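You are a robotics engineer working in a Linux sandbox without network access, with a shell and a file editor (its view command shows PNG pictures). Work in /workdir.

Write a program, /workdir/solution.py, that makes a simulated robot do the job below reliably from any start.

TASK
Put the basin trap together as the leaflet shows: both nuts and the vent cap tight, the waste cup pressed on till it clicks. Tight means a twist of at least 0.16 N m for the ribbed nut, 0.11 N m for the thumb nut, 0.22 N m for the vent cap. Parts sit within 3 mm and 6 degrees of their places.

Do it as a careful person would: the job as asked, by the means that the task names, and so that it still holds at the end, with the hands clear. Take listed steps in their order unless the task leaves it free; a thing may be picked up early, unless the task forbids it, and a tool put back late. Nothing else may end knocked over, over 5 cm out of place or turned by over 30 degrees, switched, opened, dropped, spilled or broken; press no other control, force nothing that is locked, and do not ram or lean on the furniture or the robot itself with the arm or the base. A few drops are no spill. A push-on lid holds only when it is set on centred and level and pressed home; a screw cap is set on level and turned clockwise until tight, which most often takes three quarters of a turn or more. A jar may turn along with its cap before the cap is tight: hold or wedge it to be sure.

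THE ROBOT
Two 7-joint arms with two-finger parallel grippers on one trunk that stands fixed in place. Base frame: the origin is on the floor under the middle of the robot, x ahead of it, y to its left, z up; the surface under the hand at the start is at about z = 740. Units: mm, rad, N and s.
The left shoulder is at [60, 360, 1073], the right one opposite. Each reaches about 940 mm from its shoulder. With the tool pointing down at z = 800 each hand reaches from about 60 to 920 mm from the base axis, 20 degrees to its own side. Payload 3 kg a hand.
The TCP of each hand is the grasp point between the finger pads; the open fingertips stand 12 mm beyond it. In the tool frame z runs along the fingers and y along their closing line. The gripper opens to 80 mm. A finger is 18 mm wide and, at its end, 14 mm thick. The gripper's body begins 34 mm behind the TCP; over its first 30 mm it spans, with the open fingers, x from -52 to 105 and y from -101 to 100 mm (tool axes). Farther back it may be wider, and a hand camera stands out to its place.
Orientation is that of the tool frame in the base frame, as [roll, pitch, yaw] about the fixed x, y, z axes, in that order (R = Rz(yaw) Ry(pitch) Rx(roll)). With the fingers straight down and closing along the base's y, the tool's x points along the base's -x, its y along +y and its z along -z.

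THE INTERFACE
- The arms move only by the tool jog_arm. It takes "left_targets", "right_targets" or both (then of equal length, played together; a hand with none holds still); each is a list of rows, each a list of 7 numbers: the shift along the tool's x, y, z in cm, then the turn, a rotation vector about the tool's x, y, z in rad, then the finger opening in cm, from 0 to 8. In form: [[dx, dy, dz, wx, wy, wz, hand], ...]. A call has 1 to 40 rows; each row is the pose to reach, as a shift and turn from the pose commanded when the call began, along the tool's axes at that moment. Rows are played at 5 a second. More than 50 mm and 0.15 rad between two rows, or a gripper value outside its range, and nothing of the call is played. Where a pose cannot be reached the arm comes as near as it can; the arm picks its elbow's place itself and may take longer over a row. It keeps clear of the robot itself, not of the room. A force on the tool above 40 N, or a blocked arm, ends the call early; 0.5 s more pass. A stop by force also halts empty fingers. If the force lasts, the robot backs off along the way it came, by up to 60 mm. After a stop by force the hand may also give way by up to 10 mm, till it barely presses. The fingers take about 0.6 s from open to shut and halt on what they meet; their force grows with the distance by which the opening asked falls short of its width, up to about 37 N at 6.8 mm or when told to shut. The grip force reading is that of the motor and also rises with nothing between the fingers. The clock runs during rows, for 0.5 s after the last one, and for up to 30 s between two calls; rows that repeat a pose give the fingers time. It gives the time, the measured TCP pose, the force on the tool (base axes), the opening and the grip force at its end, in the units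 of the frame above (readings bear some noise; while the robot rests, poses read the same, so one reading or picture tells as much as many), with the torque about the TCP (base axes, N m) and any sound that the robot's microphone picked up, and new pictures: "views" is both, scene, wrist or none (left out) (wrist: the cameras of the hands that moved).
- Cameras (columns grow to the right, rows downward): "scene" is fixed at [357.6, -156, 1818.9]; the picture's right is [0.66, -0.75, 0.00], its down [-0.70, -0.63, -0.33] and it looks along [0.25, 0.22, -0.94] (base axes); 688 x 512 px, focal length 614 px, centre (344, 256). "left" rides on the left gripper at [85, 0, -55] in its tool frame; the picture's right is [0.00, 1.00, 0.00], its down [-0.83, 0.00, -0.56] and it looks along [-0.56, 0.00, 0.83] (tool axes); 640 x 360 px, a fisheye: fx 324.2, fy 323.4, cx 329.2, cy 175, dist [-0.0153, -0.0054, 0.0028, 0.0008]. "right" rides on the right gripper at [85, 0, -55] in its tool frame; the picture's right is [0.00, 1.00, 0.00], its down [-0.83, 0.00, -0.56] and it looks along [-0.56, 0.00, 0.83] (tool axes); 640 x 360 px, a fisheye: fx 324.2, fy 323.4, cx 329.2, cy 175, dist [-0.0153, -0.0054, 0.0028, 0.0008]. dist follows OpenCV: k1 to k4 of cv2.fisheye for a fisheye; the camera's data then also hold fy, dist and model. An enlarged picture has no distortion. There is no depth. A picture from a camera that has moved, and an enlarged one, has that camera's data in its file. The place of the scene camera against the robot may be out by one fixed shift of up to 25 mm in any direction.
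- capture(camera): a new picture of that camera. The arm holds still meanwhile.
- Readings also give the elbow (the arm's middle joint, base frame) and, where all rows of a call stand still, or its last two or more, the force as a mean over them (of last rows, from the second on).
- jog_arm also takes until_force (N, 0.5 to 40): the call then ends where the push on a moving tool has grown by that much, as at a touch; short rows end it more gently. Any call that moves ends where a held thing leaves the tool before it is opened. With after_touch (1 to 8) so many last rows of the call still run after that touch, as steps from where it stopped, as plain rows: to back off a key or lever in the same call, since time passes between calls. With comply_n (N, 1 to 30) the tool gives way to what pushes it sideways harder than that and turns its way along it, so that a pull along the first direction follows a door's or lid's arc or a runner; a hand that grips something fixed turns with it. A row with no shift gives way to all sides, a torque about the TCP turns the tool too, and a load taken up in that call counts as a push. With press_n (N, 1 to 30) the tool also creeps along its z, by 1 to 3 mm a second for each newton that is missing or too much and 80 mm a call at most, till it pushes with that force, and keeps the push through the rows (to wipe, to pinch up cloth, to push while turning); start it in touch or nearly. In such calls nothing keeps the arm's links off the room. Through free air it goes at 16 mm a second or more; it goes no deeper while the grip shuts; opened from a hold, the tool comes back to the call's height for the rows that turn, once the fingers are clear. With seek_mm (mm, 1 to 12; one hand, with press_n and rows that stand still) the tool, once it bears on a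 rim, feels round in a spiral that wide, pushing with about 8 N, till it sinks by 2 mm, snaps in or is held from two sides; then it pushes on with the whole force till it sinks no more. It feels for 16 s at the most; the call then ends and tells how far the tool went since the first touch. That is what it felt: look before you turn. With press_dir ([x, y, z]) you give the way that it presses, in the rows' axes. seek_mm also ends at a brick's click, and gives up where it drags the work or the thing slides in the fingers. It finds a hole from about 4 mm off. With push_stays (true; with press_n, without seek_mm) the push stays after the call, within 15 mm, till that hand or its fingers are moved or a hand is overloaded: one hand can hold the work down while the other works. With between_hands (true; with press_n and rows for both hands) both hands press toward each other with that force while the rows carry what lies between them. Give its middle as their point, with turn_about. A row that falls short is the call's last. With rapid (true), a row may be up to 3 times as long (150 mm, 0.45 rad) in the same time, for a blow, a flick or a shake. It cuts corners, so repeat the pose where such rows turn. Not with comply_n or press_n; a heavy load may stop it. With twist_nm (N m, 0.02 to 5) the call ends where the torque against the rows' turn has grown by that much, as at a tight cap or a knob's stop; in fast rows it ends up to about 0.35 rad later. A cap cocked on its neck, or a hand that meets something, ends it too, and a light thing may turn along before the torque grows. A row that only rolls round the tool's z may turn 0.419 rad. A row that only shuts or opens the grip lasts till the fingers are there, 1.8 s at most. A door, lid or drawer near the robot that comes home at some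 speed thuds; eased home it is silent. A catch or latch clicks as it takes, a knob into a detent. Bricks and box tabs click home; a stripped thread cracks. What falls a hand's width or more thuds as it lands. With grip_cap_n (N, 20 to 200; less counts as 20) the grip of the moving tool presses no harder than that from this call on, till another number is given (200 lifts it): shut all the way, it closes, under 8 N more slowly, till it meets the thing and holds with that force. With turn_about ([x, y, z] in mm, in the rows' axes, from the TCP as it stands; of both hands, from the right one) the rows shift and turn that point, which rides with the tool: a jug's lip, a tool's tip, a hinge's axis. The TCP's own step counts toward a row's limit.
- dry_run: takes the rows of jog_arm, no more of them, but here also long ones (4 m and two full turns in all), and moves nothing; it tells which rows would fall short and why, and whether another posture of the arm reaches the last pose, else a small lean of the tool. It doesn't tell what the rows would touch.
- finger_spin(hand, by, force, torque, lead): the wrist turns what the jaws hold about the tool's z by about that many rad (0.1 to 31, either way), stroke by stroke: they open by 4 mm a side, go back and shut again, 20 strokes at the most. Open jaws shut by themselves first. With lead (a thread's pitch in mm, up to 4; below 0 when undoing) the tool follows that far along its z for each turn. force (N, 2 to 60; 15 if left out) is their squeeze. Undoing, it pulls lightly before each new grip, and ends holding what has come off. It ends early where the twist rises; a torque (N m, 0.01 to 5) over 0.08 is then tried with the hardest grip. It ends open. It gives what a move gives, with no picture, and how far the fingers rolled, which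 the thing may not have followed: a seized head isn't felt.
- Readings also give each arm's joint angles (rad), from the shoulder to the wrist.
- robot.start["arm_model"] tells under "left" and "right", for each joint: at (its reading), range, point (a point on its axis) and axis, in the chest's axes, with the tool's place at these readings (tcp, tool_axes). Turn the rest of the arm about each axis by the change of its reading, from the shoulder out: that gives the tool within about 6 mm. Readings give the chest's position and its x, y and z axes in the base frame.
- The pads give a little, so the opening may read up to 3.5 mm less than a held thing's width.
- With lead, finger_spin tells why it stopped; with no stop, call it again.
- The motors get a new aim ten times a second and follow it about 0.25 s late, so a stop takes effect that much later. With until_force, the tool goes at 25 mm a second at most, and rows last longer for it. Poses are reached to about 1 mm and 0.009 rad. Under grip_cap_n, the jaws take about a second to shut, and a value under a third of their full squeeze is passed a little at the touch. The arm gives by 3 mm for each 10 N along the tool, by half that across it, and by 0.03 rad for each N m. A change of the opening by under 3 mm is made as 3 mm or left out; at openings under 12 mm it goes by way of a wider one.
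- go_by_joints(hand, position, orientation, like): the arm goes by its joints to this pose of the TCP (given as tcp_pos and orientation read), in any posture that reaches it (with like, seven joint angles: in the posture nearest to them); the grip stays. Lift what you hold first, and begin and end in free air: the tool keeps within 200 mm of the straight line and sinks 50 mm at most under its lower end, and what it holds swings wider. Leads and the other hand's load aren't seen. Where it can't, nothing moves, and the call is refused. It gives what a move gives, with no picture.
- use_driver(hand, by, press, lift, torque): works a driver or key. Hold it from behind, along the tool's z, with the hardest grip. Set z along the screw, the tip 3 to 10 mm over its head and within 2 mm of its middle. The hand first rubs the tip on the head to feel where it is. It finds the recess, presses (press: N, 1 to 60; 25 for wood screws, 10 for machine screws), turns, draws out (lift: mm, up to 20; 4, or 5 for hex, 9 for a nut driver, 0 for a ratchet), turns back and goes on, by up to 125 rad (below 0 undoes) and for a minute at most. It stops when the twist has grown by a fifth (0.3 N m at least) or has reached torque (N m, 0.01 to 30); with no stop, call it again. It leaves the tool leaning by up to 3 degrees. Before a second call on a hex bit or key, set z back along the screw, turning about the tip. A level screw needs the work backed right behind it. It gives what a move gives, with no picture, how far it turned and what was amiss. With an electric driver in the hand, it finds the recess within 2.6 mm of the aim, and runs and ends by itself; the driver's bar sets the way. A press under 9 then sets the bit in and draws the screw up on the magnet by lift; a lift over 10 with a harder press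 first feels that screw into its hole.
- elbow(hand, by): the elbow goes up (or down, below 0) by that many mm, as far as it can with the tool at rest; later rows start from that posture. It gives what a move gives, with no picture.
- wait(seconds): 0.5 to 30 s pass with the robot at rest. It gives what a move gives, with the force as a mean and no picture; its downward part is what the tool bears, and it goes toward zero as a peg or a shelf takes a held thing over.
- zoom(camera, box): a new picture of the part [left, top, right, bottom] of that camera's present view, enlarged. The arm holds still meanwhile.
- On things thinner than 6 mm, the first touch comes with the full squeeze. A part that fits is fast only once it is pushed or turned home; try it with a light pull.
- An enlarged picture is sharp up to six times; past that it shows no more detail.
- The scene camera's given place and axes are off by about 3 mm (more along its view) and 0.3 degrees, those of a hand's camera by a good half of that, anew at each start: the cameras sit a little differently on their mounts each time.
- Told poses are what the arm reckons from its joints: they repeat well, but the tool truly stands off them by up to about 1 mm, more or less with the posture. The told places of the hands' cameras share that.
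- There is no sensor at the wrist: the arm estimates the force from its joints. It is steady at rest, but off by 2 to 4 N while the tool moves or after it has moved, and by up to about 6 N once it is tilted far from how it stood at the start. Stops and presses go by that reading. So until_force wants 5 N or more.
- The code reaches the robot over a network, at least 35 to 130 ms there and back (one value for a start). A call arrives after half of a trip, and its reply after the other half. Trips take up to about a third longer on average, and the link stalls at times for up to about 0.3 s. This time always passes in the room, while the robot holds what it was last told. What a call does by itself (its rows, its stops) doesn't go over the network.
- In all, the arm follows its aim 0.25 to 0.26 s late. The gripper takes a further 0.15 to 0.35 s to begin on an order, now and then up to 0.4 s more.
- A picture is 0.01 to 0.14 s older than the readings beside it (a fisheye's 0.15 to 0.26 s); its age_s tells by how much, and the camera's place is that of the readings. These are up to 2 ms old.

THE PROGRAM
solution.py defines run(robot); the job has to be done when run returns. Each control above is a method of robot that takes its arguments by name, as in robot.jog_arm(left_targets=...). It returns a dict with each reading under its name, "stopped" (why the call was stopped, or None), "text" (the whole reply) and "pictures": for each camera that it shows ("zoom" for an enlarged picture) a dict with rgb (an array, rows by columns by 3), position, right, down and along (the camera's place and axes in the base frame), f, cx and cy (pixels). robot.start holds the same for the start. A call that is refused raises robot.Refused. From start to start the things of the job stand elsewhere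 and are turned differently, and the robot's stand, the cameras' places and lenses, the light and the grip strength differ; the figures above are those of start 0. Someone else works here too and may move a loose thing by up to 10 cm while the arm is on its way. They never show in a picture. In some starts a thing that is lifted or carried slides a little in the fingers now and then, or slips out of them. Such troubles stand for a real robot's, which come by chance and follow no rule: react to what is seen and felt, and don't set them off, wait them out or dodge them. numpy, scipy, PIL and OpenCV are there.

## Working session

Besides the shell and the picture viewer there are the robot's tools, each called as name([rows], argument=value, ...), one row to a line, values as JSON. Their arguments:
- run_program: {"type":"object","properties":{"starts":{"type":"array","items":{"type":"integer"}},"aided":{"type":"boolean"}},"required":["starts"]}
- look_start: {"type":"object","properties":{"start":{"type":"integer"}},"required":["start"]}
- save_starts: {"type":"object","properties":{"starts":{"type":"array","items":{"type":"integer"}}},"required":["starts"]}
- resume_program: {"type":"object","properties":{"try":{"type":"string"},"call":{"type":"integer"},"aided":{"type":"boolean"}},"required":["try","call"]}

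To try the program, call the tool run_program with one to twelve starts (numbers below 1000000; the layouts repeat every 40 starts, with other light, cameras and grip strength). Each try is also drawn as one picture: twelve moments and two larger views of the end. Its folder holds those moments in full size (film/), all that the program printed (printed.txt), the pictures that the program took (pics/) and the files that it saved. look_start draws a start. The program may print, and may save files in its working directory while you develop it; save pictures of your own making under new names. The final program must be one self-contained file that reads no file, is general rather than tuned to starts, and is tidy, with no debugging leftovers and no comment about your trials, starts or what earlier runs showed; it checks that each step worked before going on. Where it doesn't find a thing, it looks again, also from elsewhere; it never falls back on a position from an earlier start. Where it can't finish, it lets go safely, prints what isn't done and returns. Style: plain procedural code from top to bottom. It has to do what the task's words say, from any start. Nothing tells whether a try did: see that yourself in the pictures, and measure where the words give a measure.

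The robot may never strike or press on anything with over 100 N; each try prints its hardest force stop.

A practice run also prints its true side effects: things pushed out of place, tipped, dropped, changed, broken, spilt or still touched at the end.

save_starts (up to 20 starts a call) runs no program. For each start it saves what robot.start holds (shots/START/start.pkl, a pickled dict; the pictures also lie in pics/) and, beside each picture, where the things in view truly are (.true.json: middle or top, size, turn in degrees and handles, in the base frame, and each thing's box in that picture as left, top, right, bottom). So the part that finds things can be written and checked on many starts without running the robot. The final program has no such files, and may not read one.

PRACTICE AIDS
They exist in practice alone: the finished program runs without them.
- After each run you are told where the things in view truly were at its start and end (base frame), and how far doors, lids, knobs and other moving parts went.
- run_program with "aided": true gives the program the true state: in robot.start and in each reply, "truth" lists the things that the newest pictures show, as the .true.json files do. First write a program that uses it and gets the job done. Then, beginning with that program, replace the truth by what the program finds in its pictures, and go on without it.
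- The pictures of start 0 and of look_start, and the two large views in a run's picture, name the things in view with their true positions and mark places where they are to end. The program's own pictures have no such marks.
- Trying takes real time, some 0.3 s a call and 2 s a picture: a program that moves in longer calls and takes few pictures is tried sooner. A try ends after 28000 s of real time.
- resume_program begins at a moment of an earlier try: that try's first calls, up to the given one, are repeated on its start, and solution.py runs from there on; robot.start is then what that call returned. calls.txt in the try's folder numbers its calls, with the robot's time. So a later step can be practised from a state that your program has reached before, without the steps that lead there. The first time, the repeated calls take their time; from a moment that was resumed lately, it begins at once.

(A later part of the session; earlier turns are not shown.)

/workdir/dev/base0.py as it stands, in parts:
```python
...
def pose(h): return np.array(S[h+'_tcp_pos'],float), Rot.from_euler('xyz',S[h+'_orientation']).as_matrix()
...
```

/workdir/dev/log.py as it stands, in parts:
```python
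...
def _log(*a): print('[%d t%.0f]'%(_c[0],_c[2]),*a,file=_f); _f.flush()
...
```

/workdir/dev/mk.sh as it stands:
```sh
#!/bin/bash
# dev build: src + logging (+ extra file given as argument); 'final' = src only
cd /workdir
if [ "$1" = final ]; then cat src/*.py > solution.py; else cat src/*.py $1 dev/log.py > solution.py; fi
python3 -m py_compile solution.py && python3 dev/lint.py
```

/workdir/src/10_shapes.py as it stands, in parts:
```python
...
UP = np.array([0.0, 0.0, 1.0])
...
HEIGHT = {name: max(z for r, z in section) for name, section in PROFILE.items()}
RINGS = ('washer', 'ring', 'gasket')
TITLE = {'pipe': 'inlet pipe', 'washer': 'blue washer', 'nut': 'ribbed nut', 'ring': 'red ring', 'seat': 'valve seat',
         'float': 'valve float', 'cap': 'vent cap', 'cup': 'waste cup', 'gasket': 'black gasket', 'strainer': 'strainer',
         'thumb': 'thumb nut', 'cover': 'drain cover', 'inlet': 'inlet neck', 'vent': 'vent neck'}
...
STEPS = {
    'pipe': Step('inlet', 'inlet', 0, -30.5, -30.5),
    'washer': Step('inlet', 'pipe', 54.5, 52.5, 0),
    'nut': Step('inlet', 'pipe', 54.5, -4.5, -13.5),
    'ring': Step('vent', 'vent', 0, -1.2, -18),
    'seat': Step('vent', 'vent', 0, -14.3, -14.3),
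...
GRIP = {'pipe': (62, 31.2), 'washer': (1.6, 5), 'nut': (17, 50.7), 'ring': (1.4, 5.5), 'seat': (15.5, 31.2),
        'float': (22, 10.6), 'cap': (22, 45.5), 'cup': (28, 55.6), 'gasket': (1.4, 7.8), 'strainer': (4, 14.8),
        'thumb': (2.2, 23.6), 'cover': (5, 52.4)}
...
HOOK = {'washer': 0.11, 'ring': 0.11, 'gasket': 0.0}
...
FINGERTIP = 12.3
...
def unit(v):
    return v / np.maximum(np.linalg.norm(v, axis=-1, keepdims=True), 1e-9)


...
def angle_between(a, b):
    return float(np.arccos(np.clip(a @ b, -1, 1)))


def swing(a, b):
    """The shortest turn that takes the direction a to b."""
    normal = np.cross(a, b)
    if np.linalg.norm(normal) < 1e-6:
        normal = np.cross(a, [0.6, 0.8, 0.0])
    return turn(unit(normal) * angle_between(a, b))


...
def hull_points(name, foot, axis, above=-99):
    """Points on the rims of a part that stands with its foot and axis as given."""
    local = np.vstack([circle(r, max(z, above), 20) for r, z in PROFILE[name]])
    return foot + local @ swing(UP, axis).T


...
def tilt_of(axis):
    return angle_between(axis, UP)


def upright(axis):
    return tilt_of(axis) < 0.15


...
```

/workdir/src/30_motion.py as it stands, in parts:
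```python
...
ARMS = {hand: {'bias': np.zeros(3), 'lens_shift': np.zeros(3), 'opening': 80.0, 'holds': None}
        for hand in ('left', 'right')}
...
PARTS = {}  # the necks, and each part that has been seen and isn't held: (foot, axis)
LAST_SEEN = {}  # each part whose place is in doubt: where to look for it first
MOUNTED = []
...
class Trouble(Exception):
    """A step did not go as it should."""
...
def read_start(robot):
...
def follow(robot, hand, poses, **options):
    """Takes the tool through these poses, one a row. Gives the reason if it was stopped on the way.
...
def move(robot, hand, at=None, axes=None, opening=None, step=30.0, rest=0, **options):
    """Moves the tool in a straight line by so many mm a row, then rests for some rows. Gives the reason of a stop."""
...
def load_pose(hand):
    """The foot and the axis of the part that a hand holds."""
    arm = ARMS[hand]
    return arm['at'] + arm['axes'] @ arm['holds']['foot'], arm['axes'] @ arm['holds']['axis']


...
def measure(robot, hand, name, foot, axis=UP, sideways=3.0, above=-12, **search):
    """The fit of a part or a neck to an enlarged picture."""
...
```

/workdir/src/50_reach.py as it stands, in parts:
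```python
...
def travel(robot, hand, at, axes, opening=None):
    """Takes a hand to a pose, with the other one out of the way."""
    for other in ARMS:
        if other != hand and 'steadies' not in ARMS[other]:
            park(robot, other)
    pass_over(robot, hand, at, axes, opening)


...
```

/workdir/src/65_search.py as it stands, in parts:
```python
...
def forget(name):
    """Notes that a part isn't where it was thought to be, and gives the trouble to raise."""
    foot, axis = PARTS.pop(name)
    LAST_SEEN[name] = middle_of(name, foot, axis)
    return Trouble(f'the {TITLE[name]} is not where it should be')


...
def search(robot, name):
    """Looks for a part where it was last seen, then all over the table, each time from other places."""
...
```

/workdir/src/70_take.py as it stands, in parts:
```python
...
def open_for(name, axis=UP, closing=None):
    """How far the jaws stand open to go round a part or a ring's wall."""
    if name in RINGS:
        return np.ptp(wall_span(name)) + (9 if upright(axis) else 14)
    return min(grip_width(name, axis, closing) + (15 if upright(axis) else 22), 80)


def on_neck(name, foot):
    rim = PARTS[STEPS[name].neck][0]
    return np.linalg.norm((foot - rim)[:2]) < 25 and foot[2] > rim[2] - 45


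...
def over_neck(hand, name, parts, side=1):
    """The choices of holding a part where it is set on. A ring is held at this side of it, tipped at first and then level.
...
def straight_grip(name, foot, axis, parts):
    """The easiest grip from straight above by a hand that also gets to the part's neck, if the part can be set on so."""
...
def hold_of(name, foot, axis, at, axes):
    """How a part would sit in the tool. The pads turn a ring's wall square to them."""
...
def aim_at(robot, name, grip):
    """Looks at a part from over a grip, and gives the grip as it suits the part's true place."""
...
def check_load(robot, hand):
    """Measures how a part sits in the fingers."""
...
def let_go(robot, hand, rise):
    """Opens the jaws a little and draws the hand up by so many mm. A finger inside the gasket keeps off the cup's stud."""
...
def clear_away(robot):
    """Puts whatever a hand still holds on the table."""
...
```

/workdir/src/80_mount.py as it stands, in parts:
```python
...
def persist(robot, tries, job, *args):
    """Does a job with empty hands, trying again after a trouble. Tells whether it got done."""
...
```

```bash
cd /workdir; grep -E "ASK|UP|stopped|heard" runs/045_start166/log.txt | cut -c1-160
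```

```text
[77 t187] ASK washer 7.2 w 6.4 f 0.0 .0
[79 t189] UP washer 7.2 w 6.4 [708.0, 171.0, 761.0] 0
[82 t193] UP2 washer 7.2 w 6.4 [708.0, 171.0, 761.0] 0
[92 t208] ASK washer 6.8 w 7.3 f 0.1 .0
[94 t210] UP washer 6.8 w 7.3 [708.0, 171.0, 761.0] 0
[97 t214] UP2 washer 6.8 w 7.3 [708.0, 171.0, 761.0] 0
[107 t230] ASK washer 6.4 w 6.6 f 0.0 .0
[109 t232] UP washer 6.4 w 6.6 [706.0, 171.0, 761.0] 0
[112 t236] UP2 washer 6.4 w 6.6 [706.0, 171.0, 761.0] 0
[122 t252] ASK washer 6.0 w 5.9 f 3.0 .0
[124 t254] UP washer 6.0 w 5.9 [706.0, 171.0, 786.0] 0
[127 t257] UP2 washer 6.0 w 5.9 [705.0, 171.0, 786.0] 0
[137 t274] ASK washer 5.6 w 5.1 f 35.4 .0
[139 t276] UP washer 5.6 w 5.1 [704.0, 170.0, 786.0] 1
[142 t280] UP2 washer 5.6 w 5.1 [705.0, 170.0, 786.0] 0
[152 t296] run<run  l [718.7 177.5 770.6] w 5.2 F [-0.8  1.2  1.9]  ['stopped in row 5 (left hand): the held thing left the tool; the commanded pose is now the 
[152 t296] ASK washer 5.2 w 5.2 f 35.0 t_elbow: [-118.0, -319.0, 1343.8]
stopped in row 5 (left hand): the held thing left the tool; the commanded pose is now the measured one
[154 t298] UP washer 5.2 w 5.1 [703.0, 169.0, 786.0] 0
[157 t301] UP2 washer 5.2 w 5.1 [704.0, 169.0, 787.0] 0
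[167 t319] ASK ring 7.6 w 8.2 f 0.0 .0
[169 t320] UP ring 7.6 w 8.2 [748.0, 408.0, 759.0] 0
[172 t324] UP2 ring 7.6 w 8.2 [748.0, 408.0, 759.0] 0
[181 t338] ASK ring 7.2 w 6.5 f 0.2 .0
[183 t340] UP ring 7.2 w 6.5 [746.0, 407.0, 785.0] 0
[186 t344] UP2 ring 7.2 w 6.5 [746.0, 407.0, 785.0] 0
[195 t358] ASK ring 6.8 w 7.0 f 0.0 .0
[197 t360] UP ring 6.8 w 7.0 [745.0, 406.0, 759.0] 0
[200 t364] UP2 ring 6.8 w 7.0 [745.0, 406.0, 759.0] 0
[209 t378] ASK ring 6.4 w 6.4 f 1.2 .0
[211 t380] UP ring 6.4 w 6.4 [744.0, 405.0, 785.0] 1
[214 t384] UP2 ring 6.4 w 6.4 [744.0, 405.0, 785.0] 1
[223 t398] ASK ring 6.0 w 6.8 f 0.0 .0
[225 t400] UP ring 6.0 w 6.8 [744.0, 405.0, 759.0] 0
[228 t404] UP2 ring 6.0 w 6.8 [744.0, 405.0, 759.0] 0
```

```bash
cd /workdir
cat > dev/x_ring.py <<'EOF'


VARIANTS = {  # light pinch, share of the hook kept, pull toward the fingers, first opening, wiggle
    'G': (0, 0.25, 0.5, 8.6, 1.3),
    'H': (0, 0.6, 0.5, 8.6, 1.3),
    'I': (1, 0.4, 0.5, 18, 0),
    'J': (0, 0.4, 1.2, 8.6, 1.3),
}
VAR = ['G']


def peek(robot, hand, name, tag):
    robot.capture(camera=hand)
    t = _T.get(name)
    _log('PEEK', VAR[0], tag, (t[1]['centre'], t[1]['tilt']) if t and t[0] == _c[0] else None, 'w', ARMS[hand]['width'])


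def take(robot, name, grip):
    """Grips a part and lifts it."""
    hand, arm, axis = grip.hand, ARMS[grip.hand], PARTS[name][1]
    over = max(hull_points(name, *PARTS[name])[:, 2].max() + FINGERTIP + 18 - grip.at[2], 25)
    opening = open_for(name, axis, grip.axes[:, 1])
    travel(robot, hand, grip.at + UP * over, grip.axes, opening)
    _, at, axes, _ = aim_at(robot, name, grip)
    move(robot, hand, at + UP * (over - 12), axes, rest=1)
    if name in RINGS:
        stopped = move(robot, hand, at - UP * 5, axes, step=4, until_force=5)
        touched = arm['at'][2] + GRIP[name][0] - at[2] if stopped else 0
        at = at + UP * touched
        clear = touched < 3.5 and not move(robot, hand, at, axes, rest=2)
    else:
        move(robot, hand, at, axes, step=5, rest=2, until_force=8)
        clear = arm['at'][2] < at[2] + 2.5
    if clear and name == 'washer' and VARIANTS[VAR[0]][0] and at[2] < 800 and LIGHT:
        for k in range(12):
            move(robot, hand, at, axes, 5.7, rest=4, grip_cap_n=20)
            if 5.4 <= arm['width'] <= 5.9:
                break
            move(robot, hand, at, axes, 13, rest=4)
        else:
            move(robot, hand, at, axes, 0, rest=4, grip_cap_n=20)
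        _log('LIGHT', k, arm['width'])
    elif clear:
        move(robot, hand, at, axes, 0, rest=4, grip_cap_n=20 if name in RINGS else 200)
    gripped = abs(arm['width'] - GRIP[name][1]) < 2.6 if name in RINGS or upright(axis) else arm['width'] > 4
    if not (clear and gripped):
        move(robot, hand, opening=opening, rest=3)
        move(robot, hand, at + UP * over, axes, step=8)
        raise forget(name)
    arm['holds'] = dict(hold_of(name, *PARTS.pop(name), arm['at'], arm['axes']), width=arm['width'])
    if move(robot, hand, at + UP * 25, axes, step=8, until_force=15 if on_neck(name, at) else None):
        LAST_SEEN[name] = at
        let_go(robot, hand, over)
        raise Trouble(f'the {TITLE[name]} is stuck')


LIGHT = [1]


def set_on(robot, hand, name):
    _, keep, pull, first, wiggle = VARIANTS[VAR[0]] if name in RINGS else VARIANTS['G']
    arm, step, hook = ARMS[hand], STEPS[name], HOOK.get(name, 0)
    rim, guide = PARTS[step.neck][0], PARTS[step.guide][0]
    aim = np.r_[guide[:2], rim[2] + step.clear]
    axes = max(over_neck(hand, name, PARTS, -np.sign(arm['holds']['foot'][1])), key=lambda pose: pose.ease).axes
    far = unit(axes @ arm['holds']['foot'] * [1, 1, 0]) * (hook > 0)
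    wanted = unit(UP + far * hook)
    axes = swing(axes @ arm['holds']['axis'], wanted) @ axes
    travel(robot, hand, aim + UP * 40 - axes @ arm['holds']['foot'], axes)
    for nudge in ((0, 0, 0), (0, 0, 0), (1.2, 0, 0), (-1.2, 0, 0), (0, 1.2, 0), (0, -1.2, 0)):
        check_load(robot, hand)
        if angle_between(load_pose(hand)[1], wanted) > 0.04:
            axes = swing(load_pose(hand)[1], wanted) @ arm['axes']
            if tilt_of(-axes[:, 2]) > 0.35:
                raise Trouble(f'the {TITLE[name]} has tipped in the fingers')
            move(robot, hand, aim + UP * 40 - axes @ arm['holds']['foot'], axes, rest=3)
        fit = measure(robot, hand, step.guide, guide, depth=0.3, above=HEIGHT[step.guide] - 25)
        if fit.share > 0.65:
            aim[:2] = fit.foot[:2]
        at = aim + axes @ (nudge - arm['holds']['foot'])
        move(robot, hand, at + UP * (3 + 20 * hook) + 2 * far, axes, step=10, rest=2)
        if hook:
            move(robot, hand, at + UP * 0.3 + 2 * far, axes, step=2, rest=1)
            move(robot, hand, at + UP * 0.3 - pull * far, axes, rest=1)
        move(robot, hand, at + UP * (step.set_on - step.clear - 2) - pull * far, axes, step=4, until_force=6)
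        if load_pose(hand)[0][2] < rim[2] + step.set_on + 1.8:
            break
        move(robot, hand, at + UP * 40, axes, step=10, rest=3)
    else:
        raise Trouble(f'the {TITLE[name]} does not go on')
    if hook:
        back, tip = swing(wanted, unit(UP + far * hook * keep)), arm['at'] + axes[:, 2] * FINGERTIP + 3 * far
        move(robot, hand, tip + back @ (arm['at'] - tip) - UP * 0.5, back @ axes, rest=1)
        peek(robot, hand, name, 'held')
        arm['holds'] = None
        at, axes = arm['aim'], arm['axes']
        let_go_small(robot, hand, at, axes, first)
        peek(robot, hand, name, 'open')
        if wiggle:
            follow(robot, hand, [(at + axes[:, 0] * wiggle * s, axes) for s in (1, 1, -1, -1, 1, 1, -1, -1, 0)])
            peek(robot, hand, name, 'wiggled')
            move(robot, hand, at, axes, 18, rest=4)
        move(robot, hand, at + UP * 35, axes, step=8)
    else:
        let_go(robot, hand, 35)
    PARTS[name] = np.r_[aim[:2], rim[2] + step.set_on], UP


def let_go_small(robot, hand, at, axes, opening):
    move(robot, hand, at, axes, opening, rest=6)


def unmount(robot, name):
    if name in MOUNTED:
        MOUNTED.remove(name)
    if name in LAST_SEEN:
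        search(robot, name)
    if on_neck(name, PARTS[name][0]):
        grip = straight_grip(name, *PARTS[name], PARTS)
        if not grip:
            raise Trouble('no grip')
        take(robot, name, grip)
        move(robot, grip.hand, ARMS[grip.hand]['at'] + UP * 35, step=10)
        clear_away(robot)


def run(robot):
    read_start(robot)
    k = int(abs(robot.start['left_tcp_pos'][0]) * 10)
    if (persist(robot, 3, survey) and all(persist(robot, 3, calibrate, hand) for hand in ARMS)
            and persist(robot, 3, measure_necks)):
        for cycle in range(16):
            if not persist(robot, 4, mount, 'pipe'):
                break
            VAR[0] = list(VARIANTS)[(k + cycle) % len(VARIANTS)]
            _log('VARIANT', VAR[0])
            if not persist(robot, 5, mount, 'washer'):
                break
            if not (persist(robot, 3, unmount, 'pipe') and persist(robot, 3, unmount, 'washer')):
                break
        print('cycles', cycle)
EOF
dev/mk.sh dev/x_ring.py
```

```text
unused: []
longest line 124
```

run_program(starts=[204,206,208,211,212,214,215,216,219,241,242,245], aided=true)

```text
start 204: the program ran to its end; ended at 1980 s after 1135 calls; force stops 1, the hardest at 40 N; side effects: none; picture: runs/046_start204/film.png
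truly, at the start (base frame, mm): inlet pipe middle [706.0, 130.0, 782.0], turned -123.0 degrees; blue washer middle [740.0, 212.0, 761.0], turned -70.0 degrees; red ring middle [659.0, 438.0, 759.0], turned -70.0 degrees; valve seat middle [611.0, -194.0, 752.0], turned 180.0 degrees; valve float middle [558.0, -59.0, 756.0], turned 3.0 degrees; black gasket middle [714.0, 286.0, 760.0], turned -70.0 degrees; strainer middle [685.0, 366.0, 762.0], turned -70.0 degrees; drain cover middle [748.0, -412.0, 751.0], turned 162.0 degrees; ribbed nut middle [491.0, -75.0, 753.0], turned 37.0 degrees; vent cap middle [684.0, -222.0, 761.0], turned 8.0 degrees; waste cup middle [503.0, 132.0, 774.0], turned -60.0 degrees; thumb nut middle [612.0, -482.0, 746.0], turned -58.0 degrees; ribbed board middle [700.0, 323.0, 748.0], turned -70.0 degrees
truly, at the end (base frame, mm): inlet pipe middle [540.0, 19.0, 782.0], turned -125.0 degrees; blue washer middle [541.0, 20.0, 744.0], turned -5.0 degrees; red ring middle [659.0, 438.0, 759.0], turned -70.0 degrees; valve seat middle [611.0, -194.0, 752.0], turned 180.0 degrees; valve float middle [558.0, -59.0, 756.0], turned 3.0 degrees; black gasket middle [714.0, 286.0, 760.0], turned -70.0 degrees; strainer middle [685.0, 366.0, 762.0], turned -70.0 degrees; drain cover middle [748.0, -412.0, 751.0], turned 162.0 degrees; ribbed nut middle [491.0, -75.0, 753.0], turned 37.0 degrees; vent cap middle [684.0, -222.0, 761.0], turned 8.0 degrees; waste cup middle [503.0, 132.0, 774.0], turned -60.0 degrees; thumb nut middle [612.0, -482.0, 746.0], turned -58.0 degrees; leaflet middle [1008.0, -110.0, 873.0], turned -105.0 degrees
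Trouble: the blue washer is not where it should be.
Trouble: the blue washer is not where it should be.
Trouble: the blue washer is not where it should be.
Trouble: the blue washer is not where it should be.
Trouble: the blue washer is not to be seen.
Trouble: the blue washer is not to be seen.
cycles 13

start 206: the program ran to its end; ended at 784 s after 333 calls; force stops 0; side effects: trap washer on the floor; picture: runs/046_start206/film.png
truly, at the start (base frame, mm): inlet pipe middle [502.0, 172.0, 782.0], turned 30.0 degrees; blue washer middle [709.0, 171.0, 761.0], turned -99.0 degrees; red ring middle [748.0, 408.0, 759.0], turned -99.0 degrees; valve seat middle [793.0, -298.0, 752.0], turned 85.0 degrees; valve float middle [593.0, -209.0, 756.0], turned 88.0 degrees; black gasket middle [722.0, 248.0, 760.0], turned -99.0 degrees; strainer middle [735.0, 332.0, 762.0], turned -99.0 degrees; drain cover middle [779.0, -95.0, 751.0], turned -153.0 degrees; ribbed nut middle [574.0, 251.0, 753.0], turned 45.0 degrees; vent cap middle [609.0, -139.0, 761.0], turned 1.0 degrees; waste cup middle [593.0, 445.0, 774.0], turned -40.0 degrees; thumb nut middle [461.0, -71.0, 746.0], turned -75.0 degrees; ribbed board middle [728.0, 288.0, 748.0], turned -99.0 degrees
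truly, at the end (base frame, mm): inlet pipe middle [640.0, 66.0, 877.0], turned 31.0 degrees; blue washer middle [-124.0, -529.0, 4.0], turned -31.0 degrees; red ring middle [748.0, 408.0, 759.0], turned -99.0 degrees; valve seat middle [793.0, -298.0, 752.0], turned 85.0 degrees; valve float middle [593.0, -209.0, 756.0], turned 88.0 degrees; black gasket middle [722.0, 248.0, 760.0], turned -99.0 degrees; strainer middle [735.0, 332.0, 762.0], turned -99.0 degrees; drain cover middle [779.0, -95.0, 751.0], turned -153.0 degrees; ribbed nut middle [574.0, 251.0, 753.0], turned 45.0 degrees; vent cap middle [609.0, -139.0, 761.0], turned 1.0 degrees; waste cup middle [593.0, 445.0, 774.0], turned -40.0 degrees; thumb nut middle [461.0, -71.0, 746.0], turned -75.0 degrees; leaflet middle [945.0, -35.0, 873.0], turned -86.0 degrees
Trouble: the inlet pipe slipped out of the fingers.
Trouble: the blue washer is not where it should be.
Trouble: the blue washer is not to be seen.
Trouble: the blue washer is not to be seen.
Trouble: the blue washer is not to be seen.
Trouble: the blue washer is not to be seen.
cycles 2

start 208: the program ran to its end; ended at 2495 s after 1312 calls; force stops 0; side effects: none; picture: runs/046_start208/film.png
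truly, at the start (base frame, mm): inlet pipe middle [588.0, 406.0, 782.0], turned 39.0 degrees; blue washer middle [716.0, 156.0, 761.0], turned -108.0 degrees; red ring middle [791.0, 384.0, 759.0], turned -108.0 degrees; valve seat middle [826.0, -232.0, 752.0], turned -39.0 degrees; valve float middle [836.0, -118.0, 756.0], turned 28.0 degrees; black gasket middle [740.0, 230.0, 760.0], turned -108.0 degrees; strainer middle [767.0, 311.0, 762.0], turned -108.0 degrees; drain cover middle [667.0, -409.0, 751.0], turned 4.0 degrees; ribbed nut middle [620.0, 167.0, 753.0], turned 85.0 degrees; vent cap middle [646.0, -269.0, 761.0], turned -11.0 degrees; waste cup middle [851.0, 483.0, 774.0], turned 49.0 degrees; thumb nut middle [612.0, -175.0, 746.0], turned 123.0 degrees; ribbed board middle [753.0, 268.0, 748.0], turned -108.0 degrees
truly, at the end (base frame, mm): inlet pipe middle [540.0, 20.0, 782.0], turned -6.0 degrees; blue washer middle [540.0, -71.0, 744.0], turned -5.0 degrees; red ring middle [791.0, 384.0, 759.0], turned -108.0 degrees; valve seat middle [826.0, -232.0, 752.0], turned -39.0 degrees; valve float middle [836.0, -118.0, 756.0], turned 28.0 degrees; black gasket middle [740.0, 230.0, 760.0], turned -108.0 degrees; strainer middle [767.0, 311.0, 762.0], turned -108.0 degrees; drain cover middle [667.0, -409.0, 751.0], turned 4.0 degrees; ribbed nut middle [620.0, 167.0, 753.0], turned 85.0 degrees; vent cap middle [646.0, -269.0, 761.0], turned -11.0 degrees; waste cup middle [851.0, 483.0, 774.0], turned 49.0 degrees; thumb nut middle [612.0, -175.0, 746.0], turned 123.0 degrees; ribbed board middle [753.0, 268.0, 748.0], turned -108.0 degrees; leaflet middle [977.0, 14.0, 873.0], turned -87.0 degrees
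Trouble: the blue washer is not where it should be.
Trouble: the blue washer is not where it should be.
Trouble: the blue washer is not where it should be.
cycles 15

start 211: the program ran to its end; ended at 1547 s after 796 calls; force stops 0; side effects: trap washer on the floor; picture: runs/046_start211/film.png
truly, at the start (base frame, mm): inlet pipe middle [477.0, 97.0, 782.0], turned 162.0 degrees; blue washer middle [642.0, 287.0, 761.0], turned -81.0 degrees; red ring middle [606.0, 524.0, 759.0], turned -81.0 degrees; valve seat middle [586.0, -154.0, 752.0], turned -58.0 degrees; valve float middle [475.0, -352.0, 756.0], turned -26.0 degrees; black gasket middle [630.0, 364.0, 760.0], turned -81.0 degrees; strainer middle [617.0, 448.0, 762.0], turned -81.0 degrees; drain cover middle [420.0, -106.0, 751.0], turned -7.0 degrees; ribbed nut middle [817.0, 461.0, 753.0], turned 84.0 degrees; vent cap middle [538.0, -76.0, 761.0], turned -173.0 degrees; waste cup middle [469.0, 467.0, 774.0], turned -5.0 degrees; thumb nut middle [526.0, -230.0, 746.0], turned 77.0 degrees; ribbed board middle [624.0, 404.0, 748.0], turned -81.0 degrees
truly, at the end (base frame, mm): inlet pipe middle [589.0, 115.0, 877.0], turned 83.0 degrees; red ring middle [606.0, 524.0, 759.0], turned -81.0 degrees; valve seat middle [586.0, -154.0, 752.0], turned -58.0 degrees; valve float middle [475.0, -352.0, 756.0], turned -26.0 degrees; black gasket middle [630.0, 364.0, 760.0], turned -81.0 degrees; strainer middle [617.0, 448.0, 762.0], turned -81.0 degrees; drain cover middle [420.0, -106.0, 751.0], turned -7.0 degrees; ribbed nut middle [817.0, 461.0, 753.0], turned 84.0 degrees; vent cap middle [538.0, -76.0, 761.0], turned -173.0 degrees; waste cup middle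 [469.0, 467.0, 774.0], turned -5.0 degrees; thumb nut middle [526.0, -230.0, 746.0], turned 77.0 degrees; leaflet middle [837.0, -59.0, 873.0], turned -92.0 degrees
Trouble: the blue washer is not where it should be.
Trouble: the inlet pipe is not where it should be.
Trouble: the blue washer is not to be seen.
Trouble: the blue washer is not to be seen.
Trouble: the blue washer is not to be seen.
Trouble: the blue washer is not to be seen.
Trouble: the blue washer is not to be seen.
cycles 8

start 212: the program ran to its end; ended at 964 s after 464 calls; force stops 1, the hardest at 40 N; side effects: none; picture: runs/046_start212/film.png
truly, at the start (base frame, mm): inlet pipe middle [521.0, -25.0, 782.0], turned 121.0 degrees; blue washer middle [653.0, 140.0, 761.0], turned -86.0 degrees; red ring middle [637.0, 379.0, 759.0], turned -86.0 degrees; valve seat middle [449.0, -80.0, 752.0], turned -162.0 degrees; valve float middle [729.0, -263.0, 756.0], turned -144.0 degrees; black gasket middle [648.0, 218.0, 760.0], turned -86.0 degrees; strainer middle [642.0, 302.0, 762.0], turned -86.0 degrees; drain cover middle [581.0, -210.0, 751.0], turned 99.0 degrees; ribbed nut middle [759.0, 428.0, 753.0], turned 140.0 degrees; vent cap middle [524.0, -392.0, 761.0], turned 100.0 degrees; waste cup middle [473.0, 148.0, 774.0], turned 28.0 degrees; thumb nut middle [731.0, -116.0, 746.0], turned 66.0 degrees; ribbed board middle [645.0, 257.0, 748.0], turned -86.0 degrees
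truly, at the end (base frame, mm): inlet pipe middle [481.0, 20.0, 782.0], turned 81.0 degrees; blue washer middle [632.0, 13.0, 869.0], turned 122.0 degrees; red ring middle [637.0, 379.0, 759.0], turned -86.0 degrees; valve seat middle [421.0, -137.0, 752.0], turned -162.0 degrees; valve float middle [729.0, -263.0, 756.0], turned -144.0 degrees; black gasket middle [648.0, 218.0, 760.0], turned -86.0 degrees; strainer middle [642.0, 302.0, 762.0], turned -86.0 degrees; drain cover middle [581.0, -210.0, 751.0], turned 99.0 degrees; ribbed nut middle [759.0, 428.0, 753.0], turned 140.0 degrees; vent cap middle [524.0, -392.0, 761.0], turned 100.0 degrees; waste cup middle [473.0, 148.0, 774.0], turned 28.0 degrees; thumb nut middle [731.0, -116.0, 746.0], turned 66.0 degrees; leaflet middle [918.0, -189.0, 873.0], turned -91.0 degrees
Trouble: the blue washer is not where it should be.
Trouble: the blue washer is not where it should be.
Trouble: the blue washer is not to be seen.
Trouble: the blue washer is not to be seen.
cycles 4

start 214: the program ran to its end; ended at 3364 s after 1624 calls; force stops 3, the hardest at 40 N; side effects: none; picture: runs/046_start214/film.png
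truly, at the start (base frame, mm): inlet pipe middle [783.0, 16.0, 782.0], turned -119.0 degrees; blue washer middle [622.0, 153.0, 761.0], turned -91.0 degrees; red ring middle [625.0, 393.0, 759.0], turned -91.0 degrees; valve seat middle [682.0, -226.0, 752.0], turned -90.0 degrees; valve float middle [594.0, -218.0, 756.0], turned 57.0 degrees; black gasket middle [623.0, 231.0, 760.0], turned -91.0 degrees; strainer middle [624.0, 316.0, 762.0], turned -91.0 degrees; drain cover middle [524.0, -252.0, 751.0], turned -128.0 degrees; ribbed nut middle [512.0, 49.0, 753.0], turned -116.0 degrees; vent cap middle [756.0, -110.0, 761.0], turned -157.0 degrees; waste cup middle [496.0, 187.0, 774.0], turned 40.0 degrees; thumb nut middle [511.0, -136.0, 746.0], turned 25.0 degrees; ribbed board middle [623.0, 271.0, 748.0], turned -91.0 degrees
truly, at the end (base frame, mm): 
Trouble: the inlet pipe slipped out of the fingers.
Trouble: the blue washer slipped out of the fingers.
Trouble: the inlet pipe slipped out of the fingers.
Trouble: the blue washer is not where it should be.
Trouble: the blue washer is not where it should be.
Trouble: the blue washer is not where it should be.
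Trouble: the inlet pipe slipped out of the fingers.
Trouble: the inlet pipe slipped out of the fingers.
Trouble: the blue washer slipped out of the fingers.
cycles 15

start 215: the program ran to its end; ended at 1084 s after 579 calls; force stops 0; side effects: none; picture: runs/046_start215/film.png
truly, at the start (base frame, mm): inlet pipe middle [536.0, 406.0, 782.0], turned 146.0 degrees; blue washer middle [758.0, 216.0, 761.0], turned -110.0 degrees; red ring middle [840.0, 441.0, 759.0], turned -110.0 degrees; valve seat middle [738.0, -75.0, 752.0], turned -27.0 degrees; valve float middle [601.0, 7.0, 756.0], turned -18.0 degrees; black gasket middle [784.0, 289.0, 760.0], turned -110.0 degrees; strainer middle [814.0, 369.0, 762.0], turned -110.0 degrees; drain cover middle [590.0, -299.0, 751.0], turned -15.0 degrees; ribbed nut middle [561.0, 231.0, 753.0], turned 27.0 degrees; vent cap middle [506.0, 45.0, 761.0], turned 55.0 degrees; waste cup middle [672.0, 366.0, 774.0], turned -91.0 degrees; thumb nut middle [609.0, -103.0, 746.0], turned 124.0 degrees
truly, at the end (base frame, mm): inlet pipe middle [689.0, 116.0, 877.0], turned -171.0 degrees; blue washer middle [547.0, 32.0, 744.0], turned 24.0 degrees; red ring middle [840.0, 441.0, 759.0], turned -110.0 degrees; valve seat middle [738.0, -75.0, 752.0], turned -27.0 degrees; valve float middle [601.0, 7.0, 756.0], turned -18.0 degrees; black gasket middle [784.0, 289.0, 760.0], turned -110.0 degrees; strainer middle [814.0, 369.0, 762.0], turned -110.0 degrees; drain cover middle [590.0, -299.0, 751.0], turned -15.0 degrees; ribbed nut middle [561.0, 231.0, 753.0], turned 27.0 degrees; vent cap middle [506.0, 45.0, 761.0], turned 55.0 degrees; waste cup middle [672.0, 366.0, 774.0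], turned -91.0 degrees; thumb nut middle [609.0, -103.0, 746.0], turned 124.0 degrees; ribbed board middle [798.0, 327.0, 748.0], turned -110.0 degrees
Trouble: the inlet pipe is not where it should be.
Trouble: the inlet pipe is not where it should be.
Trouble: the blue washer is not where it should be.
Trouble: the blue washer is not where it should be.
Trouble: the blue washer is not where it should be.
Trouble: the blue washer is not where it should be.
Trouble: the blue washer is not where it should be.
cycles 6

start 216: the program ran to its end; ended at 1221 s after 615 calls; force stops 0; side effects: trap washer on the floor; picture: runs/046_start216/film.png
truly, at the start (base frame, mm): inlet pipe middle [453.0, 185.0, 782.0], turned 116.0 degrees; blue washer middle [693.0, 236.0, 761.0], turned -70.0 degrees; red ring middle [609.0, 461.0, 759.0], turned -70.0 degrees; valve seat middle [398.0, -8.0, 752.0], turned 66.0 degrees; valve float middle [681.0, 121.0, 756.0], turned -127.0 degrees; black gasket middle [666.0, 309.0, 760.0], turned -70.0 degrees; strainer middle [636.0, 389.0, 762.0], turned -70.0 degrees; drain cover middle [694.0, -82.0, 751.0], turned 46.0 degrees; ribbed nut middle [646.0, 575.0, 753.0], turned 126.0 degrees; vent cap middle [415.0, -231.0, 761.0], turned -137.0 degrees; waste cup middle [474.0, 59.0, 774.0], turned -175.0 degrees; thumb nut middle [474.0, 282.0, 746.0], turned -155.0 degrees; ribbed board middle [652.0, 347.0, 748.0], turned -70.0 degrees
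truly, at the end (base frame, mm): inlet pipe middle [590.0, 116.0, 877.0], turned 120.0 degrees; blue washer middle [-109.0, -640.0, 4.0], turned 7.0 degrees; red ring middle [609.0, 461.0, 759.0], turned -70.0 degrees; valve seat middle [398.0, -8.0, 752.0], turned 66.0 degrees; valve float middle [681.0, 121.0, 756.0], turned -127.0 degrees; black gasket middle [666.0, 309.0, 760.0], turned -70.0 degrees; strainer middle [636.0, 389.0, 762.0], turned -70.0 degrees; drain cover middle [694.0, -82.0, 751.0], turned 46.0 degrees; ribbed nut middle [646.0, 575.0, 753.0], turned 126.0 degrees; vent cap middle [415.0, -231.0, 761.0], turned -137.0 degrees; waste cup middle [474.0, 59.0, 774.0], turned -175.0 degrees; thumb nut middle [474.0, 282.0, 746.0], turned -155.0 degrees; leaflet middle [928.0, 51.0, 873.0], turned -86.0 degrees
Trouble: the blue washer is not where it should be.
Trouble: the blue washer is not where it should be.
Trouble: the blue washer is not to be seen.
Trouble: the blue washer is not to be seen.
Trouble: the blue washer is not to be seen.
Trouble: the blue washer is not to be seen.
cycles 6

start 219: the program ran to its end; ended at 634 s after 305 calls; force stops 0; side effects: trap washer on the floor; picture: runs/046_start219/film.png
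truly, at the start (base frame, mm): inlet pipe middle [469.0, 356.0, 782.0], turned -16.0 degrees; blue washer middle [690.0, 320.0, 761.0], turned -89.0 degrees; red ring middle [683.0, 560.0, 759.0], turned -89.0 degrees; valve seat middle [494.0, 134.0, 752.0], turned 4.0 degrees; valve float middle [469.0, -187.0, 756.0], turned -13.0 degrees; black gasket middle [688.0, 398.0, 760.0], turned -89.0 degrees; strainer middle [685.0, 483.0, 762.0], turned -89.0 degrees; drain cover middle [514.0, -18.0, 751.0], turned -68.0 degrees; ribbed nut middle [581.0, 417.0, 753.0], turned -151.0 degrees; vent cap middle [573.0, -280.0, 761.0], turned -92.0 degrees; waste cup middle [547.0, 270.0, 774.0], turned -6.0 degrees; thumb nut middle [679.0, -98.0, 746.0], turned -67.0 degrees; ribbed board middle [687.0, 438.0, 748.0], turned -89.0 degrees
truly, at the end (base frame, mm): inlet pipe middle [640.0, 165.0, 877.0], turned -30.0 degrees; red ring middle [683.0, 560.0, 759.0], turned -89.0 degrees; valve seat middle [494.0, 134.0, 752.0], turned 4.0 degrees; valve float middle [469.0, -187.0, 756.0], turned -13.0 degrees; black gasket middle [688.0, 398.0, 760.0], turned -89.0 degrees; strainer middle [685.0, 483.0, 762.0], turned -89.0 degrees; drain cover middle [514.0, -18.0, 751.0], turned -68.0 degrees; ribbed nut middle [581.0, 417.0, 753.0], turned -151.0 degrees; vent cap middle [573.0, -280.0, 761.0], turned -92.0 degrees; waste cup middle [547.0, 270.0, 774.0], turned -6.0 degrees; thumb nut middle [679.0, -98.0, 746.0], turned -67.0 degrees; leaflet middle [883.0, 89.0, 873.0], turned -100.0 degrees
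Trouble: the blue washer is not where it should be.
Trouble: the blue washer is not to be seen.
Trouble: the blue washer is not to be seen.
Trouble: the blue washer is not to be seen.
Trouble: the blue washer is not to be seen.
cycles 2

start 241: the program ran to its end; ended at 1024 s after 548 calls; force stops 0; side effects: trap washer on the floor; picture: runs/046_start241/film.png
truly, at the start (base frame, mm): inlet pipe middle [417.0, 343.0, 782.0], turned 98.0 degrees; blue washer middle [631.0, 79.0, 761.0], turned -91.0 degrees; red ring middle [635.0, 319.0, 759.0], turned -91.0 degrees; valve seat middle [688.0, -69.0, 752.0], turned 99.0 degrees; valve float middle [497.0, -141.0, 756.0], turned 135.0 degrees; black gasket middle [632.0, 157.0, 760.0], turned -91.0 degrees; strainer middle [634.0, 242.0, 762.0], turned -91.0 degrees; drain cover middle [624.0, -471.0, 751.0], turned 79.0 degrees; ribbed nut middle [740.0, 192.0, 753.0], turned 164.0 degrees; vent cap middle [426.0, -263.0, 761.0], turned -51.0 degrees; waste cup middle [526.0, 279.0, 774.0], turned 92.0 degrees; thumb nut middle [472.0, -74.0, 746.0], turned 115.0 degrees; ribbed board middle [633.0, 197.0, 748.0], turned -91.0 degrees; leaflet middle [877.0, -193.0, 873.0], turned -81.0 degrees
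truly, at the end (base frame, mm): inlet pipe middle [591.0, -35.0, 877.0], turned 60.0 degrees; red ring middle [635.0, 319.0, 759.0], turned -91.0 degrees; valve seat middle [688.0, -69.0, 752.0], turned 99.0 degrees; valve float middle [497.0, -141.0, 756.0], turned 135.0 degrees; black gasket middle [632.0, 157.0, 760.0], turned -91.0 degrees; strainer middle [634.0, 242.0, 762.0], turned -91.0 degrees; drain cover middle [624.0, -471.0, 751.0], turned 79.0 degrees; ribbed nut middle [740.0, 192.0, 753.0], turned 164.0 degrees; vent cap middle [426.0, -263.0, 761.0], turned -51.0 degrees; waste cup middle [526.0, 279.0, 774.0], turned 92.0 degrees; thumb nut middle [472.0, -74.0, 746.0], turned 115.0 degrees; leaflet middle [877.0, -193.0, 873.0], turned -81.0 degrees
Trouble: the inlet pipe slipped out of the fingers.
Trouble: the inlet pipe slipped out of the fingers.
Trouble: the blue washer is not where it should be.
Trouble: the blue washer is not to be seen.
Trouble: the blue washer is not to be seen.
Trouble: the blue washer is not to be seen.
Trouble: the blue washer is not to be seen.
cycles 5

start 242: the program ran to its end; ended at 2378 s after 1288 calls; force stops 1, the hardest at 40 N; side effects: none; picture: runs/046_start242/film.png
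truly, at the start (base frame, mm): inlet pipe middle [419.0, -5.0, 782.0], turned 52.0 degrees; blue washer middle [548.0, 205.0, 761.0], turned -99.0 degrees; red ring middle [586.0, 442.0, 759.0], turned -99.0 degrees; valve seat middle [636.0, -21.0, 752.0], turned 173.0 degrees; valve float middle [527.0, -193.0, 756.0], turned -159.0 degrees; black gasket middle [561.0, 282.0, 760.0], turned -99.0 degrees; strainer middle [574.0, 366.0, 762.0], turned -99.0 degrees; drain cover middle [471.0, -295.0, 751.0], turned 120.0 degrees; ribbed nut middle [440.0, 393.0, 753.0], turned 91.0 degrees; vent cap middle [483.0, -404.0, 761.0], turned 56.0 degrees; waste cup middle [433.0, 123.0, 774.0], turned 125.0 degrees; thumb nut middle [562.0, -424.0, 746.0], turned 103.0 degrees; leaflet middle [787.0, 78.0, 873.0], turned -86.0 degrees; ribbed board middle [567.0, 321.0, 748.0], turned -99.0 degrees
truly, at the end (base frame, mm): inlet pipe middle [390.0, 21.0, 782.0], turned 14.0 degrees; blue washer middle [391.0, -70.0, 744.0], turned -21.0 degrees; red ring middle [586.0, 442.0, 759.0], turned -99.0 degrees; valve seat middle [636.0, -21.0, 752.0], turned 173.0 degrees; valve float middle [527.0, -193.0, 756.0], turned -159.0 degrees; black gasket middle [560.0, 282.0, 760.0], turned -99.0 degrees; strainer middle [574.0, 366.0, 762.0], turned -99.0 degrees; drain cover middle [471.0, -295.0, 751.0], turned 120.0 degrees; ribbed nut middle [440.0, 393.0, 753.0], turned 91.0 degrees; vent cap middle [483.0, -404.0, 761.0], turned 56.0 degrees; waste cup middle [433.0, 123.0, 774.0], turned 125.0 degrees; thumb nut middle [562.0, -424.0, 746.0], turned 103.0 degrees; leaflet middle [787.0, 78.0, 873.0], turned -86.0 degrees; ribbed board middle [567.0, 321.0, 748.0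], turned -99.0 degrees
Trouble: the blue washer is not where it should be.
Trouble: the blue washer slipped out of the fingers.
cycles 15

start 245: the program ran to its end; ended at 1740 s after 965 calls; force stops 3, the hardest at 40 N; side effects: none; picture: runs/046_start245/film.png
truly, at the start (base frame, mm): inlet pipe middle [428.0, 331.0, 782.0], turned -29.0 degrees; blue washer middle [646.0, 294.0, 761.0], turned -103.0 degrees; red ring middle [700.0, 528.0, 759.0], turned -103.0 degrees; valve seat middle [523.0, -215.0, 752.0], turned -81.0 degrees; valve float middle [699.0, 91.0, 756.0], turned -38.0 degrees; black gasket middle [664.0, 370.0, 760.0], turned -103.0 degrees; strainer middle [683.0, 453.0, 762.0], turned -103.0 degrees; drain cover middle [539.0, -64.0, 751.0], turned 60.0 degrees; ribbed nut middle [515.0, 282.0, 753.0], turned -27.0 degrees; vent cap middle [484.0, 126.0, 761.0], turned 84.0 degrees; waste cup middle [641.0, 650.0, 774.0], turned 142.0 degrees; thumb nut middle [617.0, -255.0, 746.0], turned -89.0 degrees; leaflet middle [853.0, -5.0, 873.0], turned -84.0 degrees
truly, at the end (base frame, mm): inlet pipe middle [420.0, 200.0, 782.0], turned -54.0 degrees; blue washer middle [421.0, 200.0, 744.0], turned -114.0 degrees; red ring middle [700.0, 528.0, 759.0], turned -103.0 degrees; valve seat middle [523.0, -215.0, 752.0], turned -81.0 degrees; valve float middle [699.0, 91.0, 756.0], turned -38.0 degrees; black gasket middle [664.0, 370.0, 760.0], turned -103.0 degrees; strainer middle [683.0, 453.0, 762.0], turned -103.0 degrees; drain cover middle [539.0, -64.0, 751.0], turned 60.0 degrees; ribbed nut middle [515.0, 282.0, 753.0], turned -27.0 degrees; vent cap middle [484.0, 126.0, 761.0],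 turned 84.0 degrees; waste cup middle [641.0, 650.0, 774.0], turned 142.0 degrees; thumb nut middle [617.0, -255.0, 746.0], turned -89.0 degrees; leaflet middle [853.0, -5.0, 873.0], turned -84.0 degrees
Trouble: the blue washer is not where it should be.
Trouble: the blue washer is not to be seen.
Trouble: the blue washer is not to be seen.
cycles 12
```

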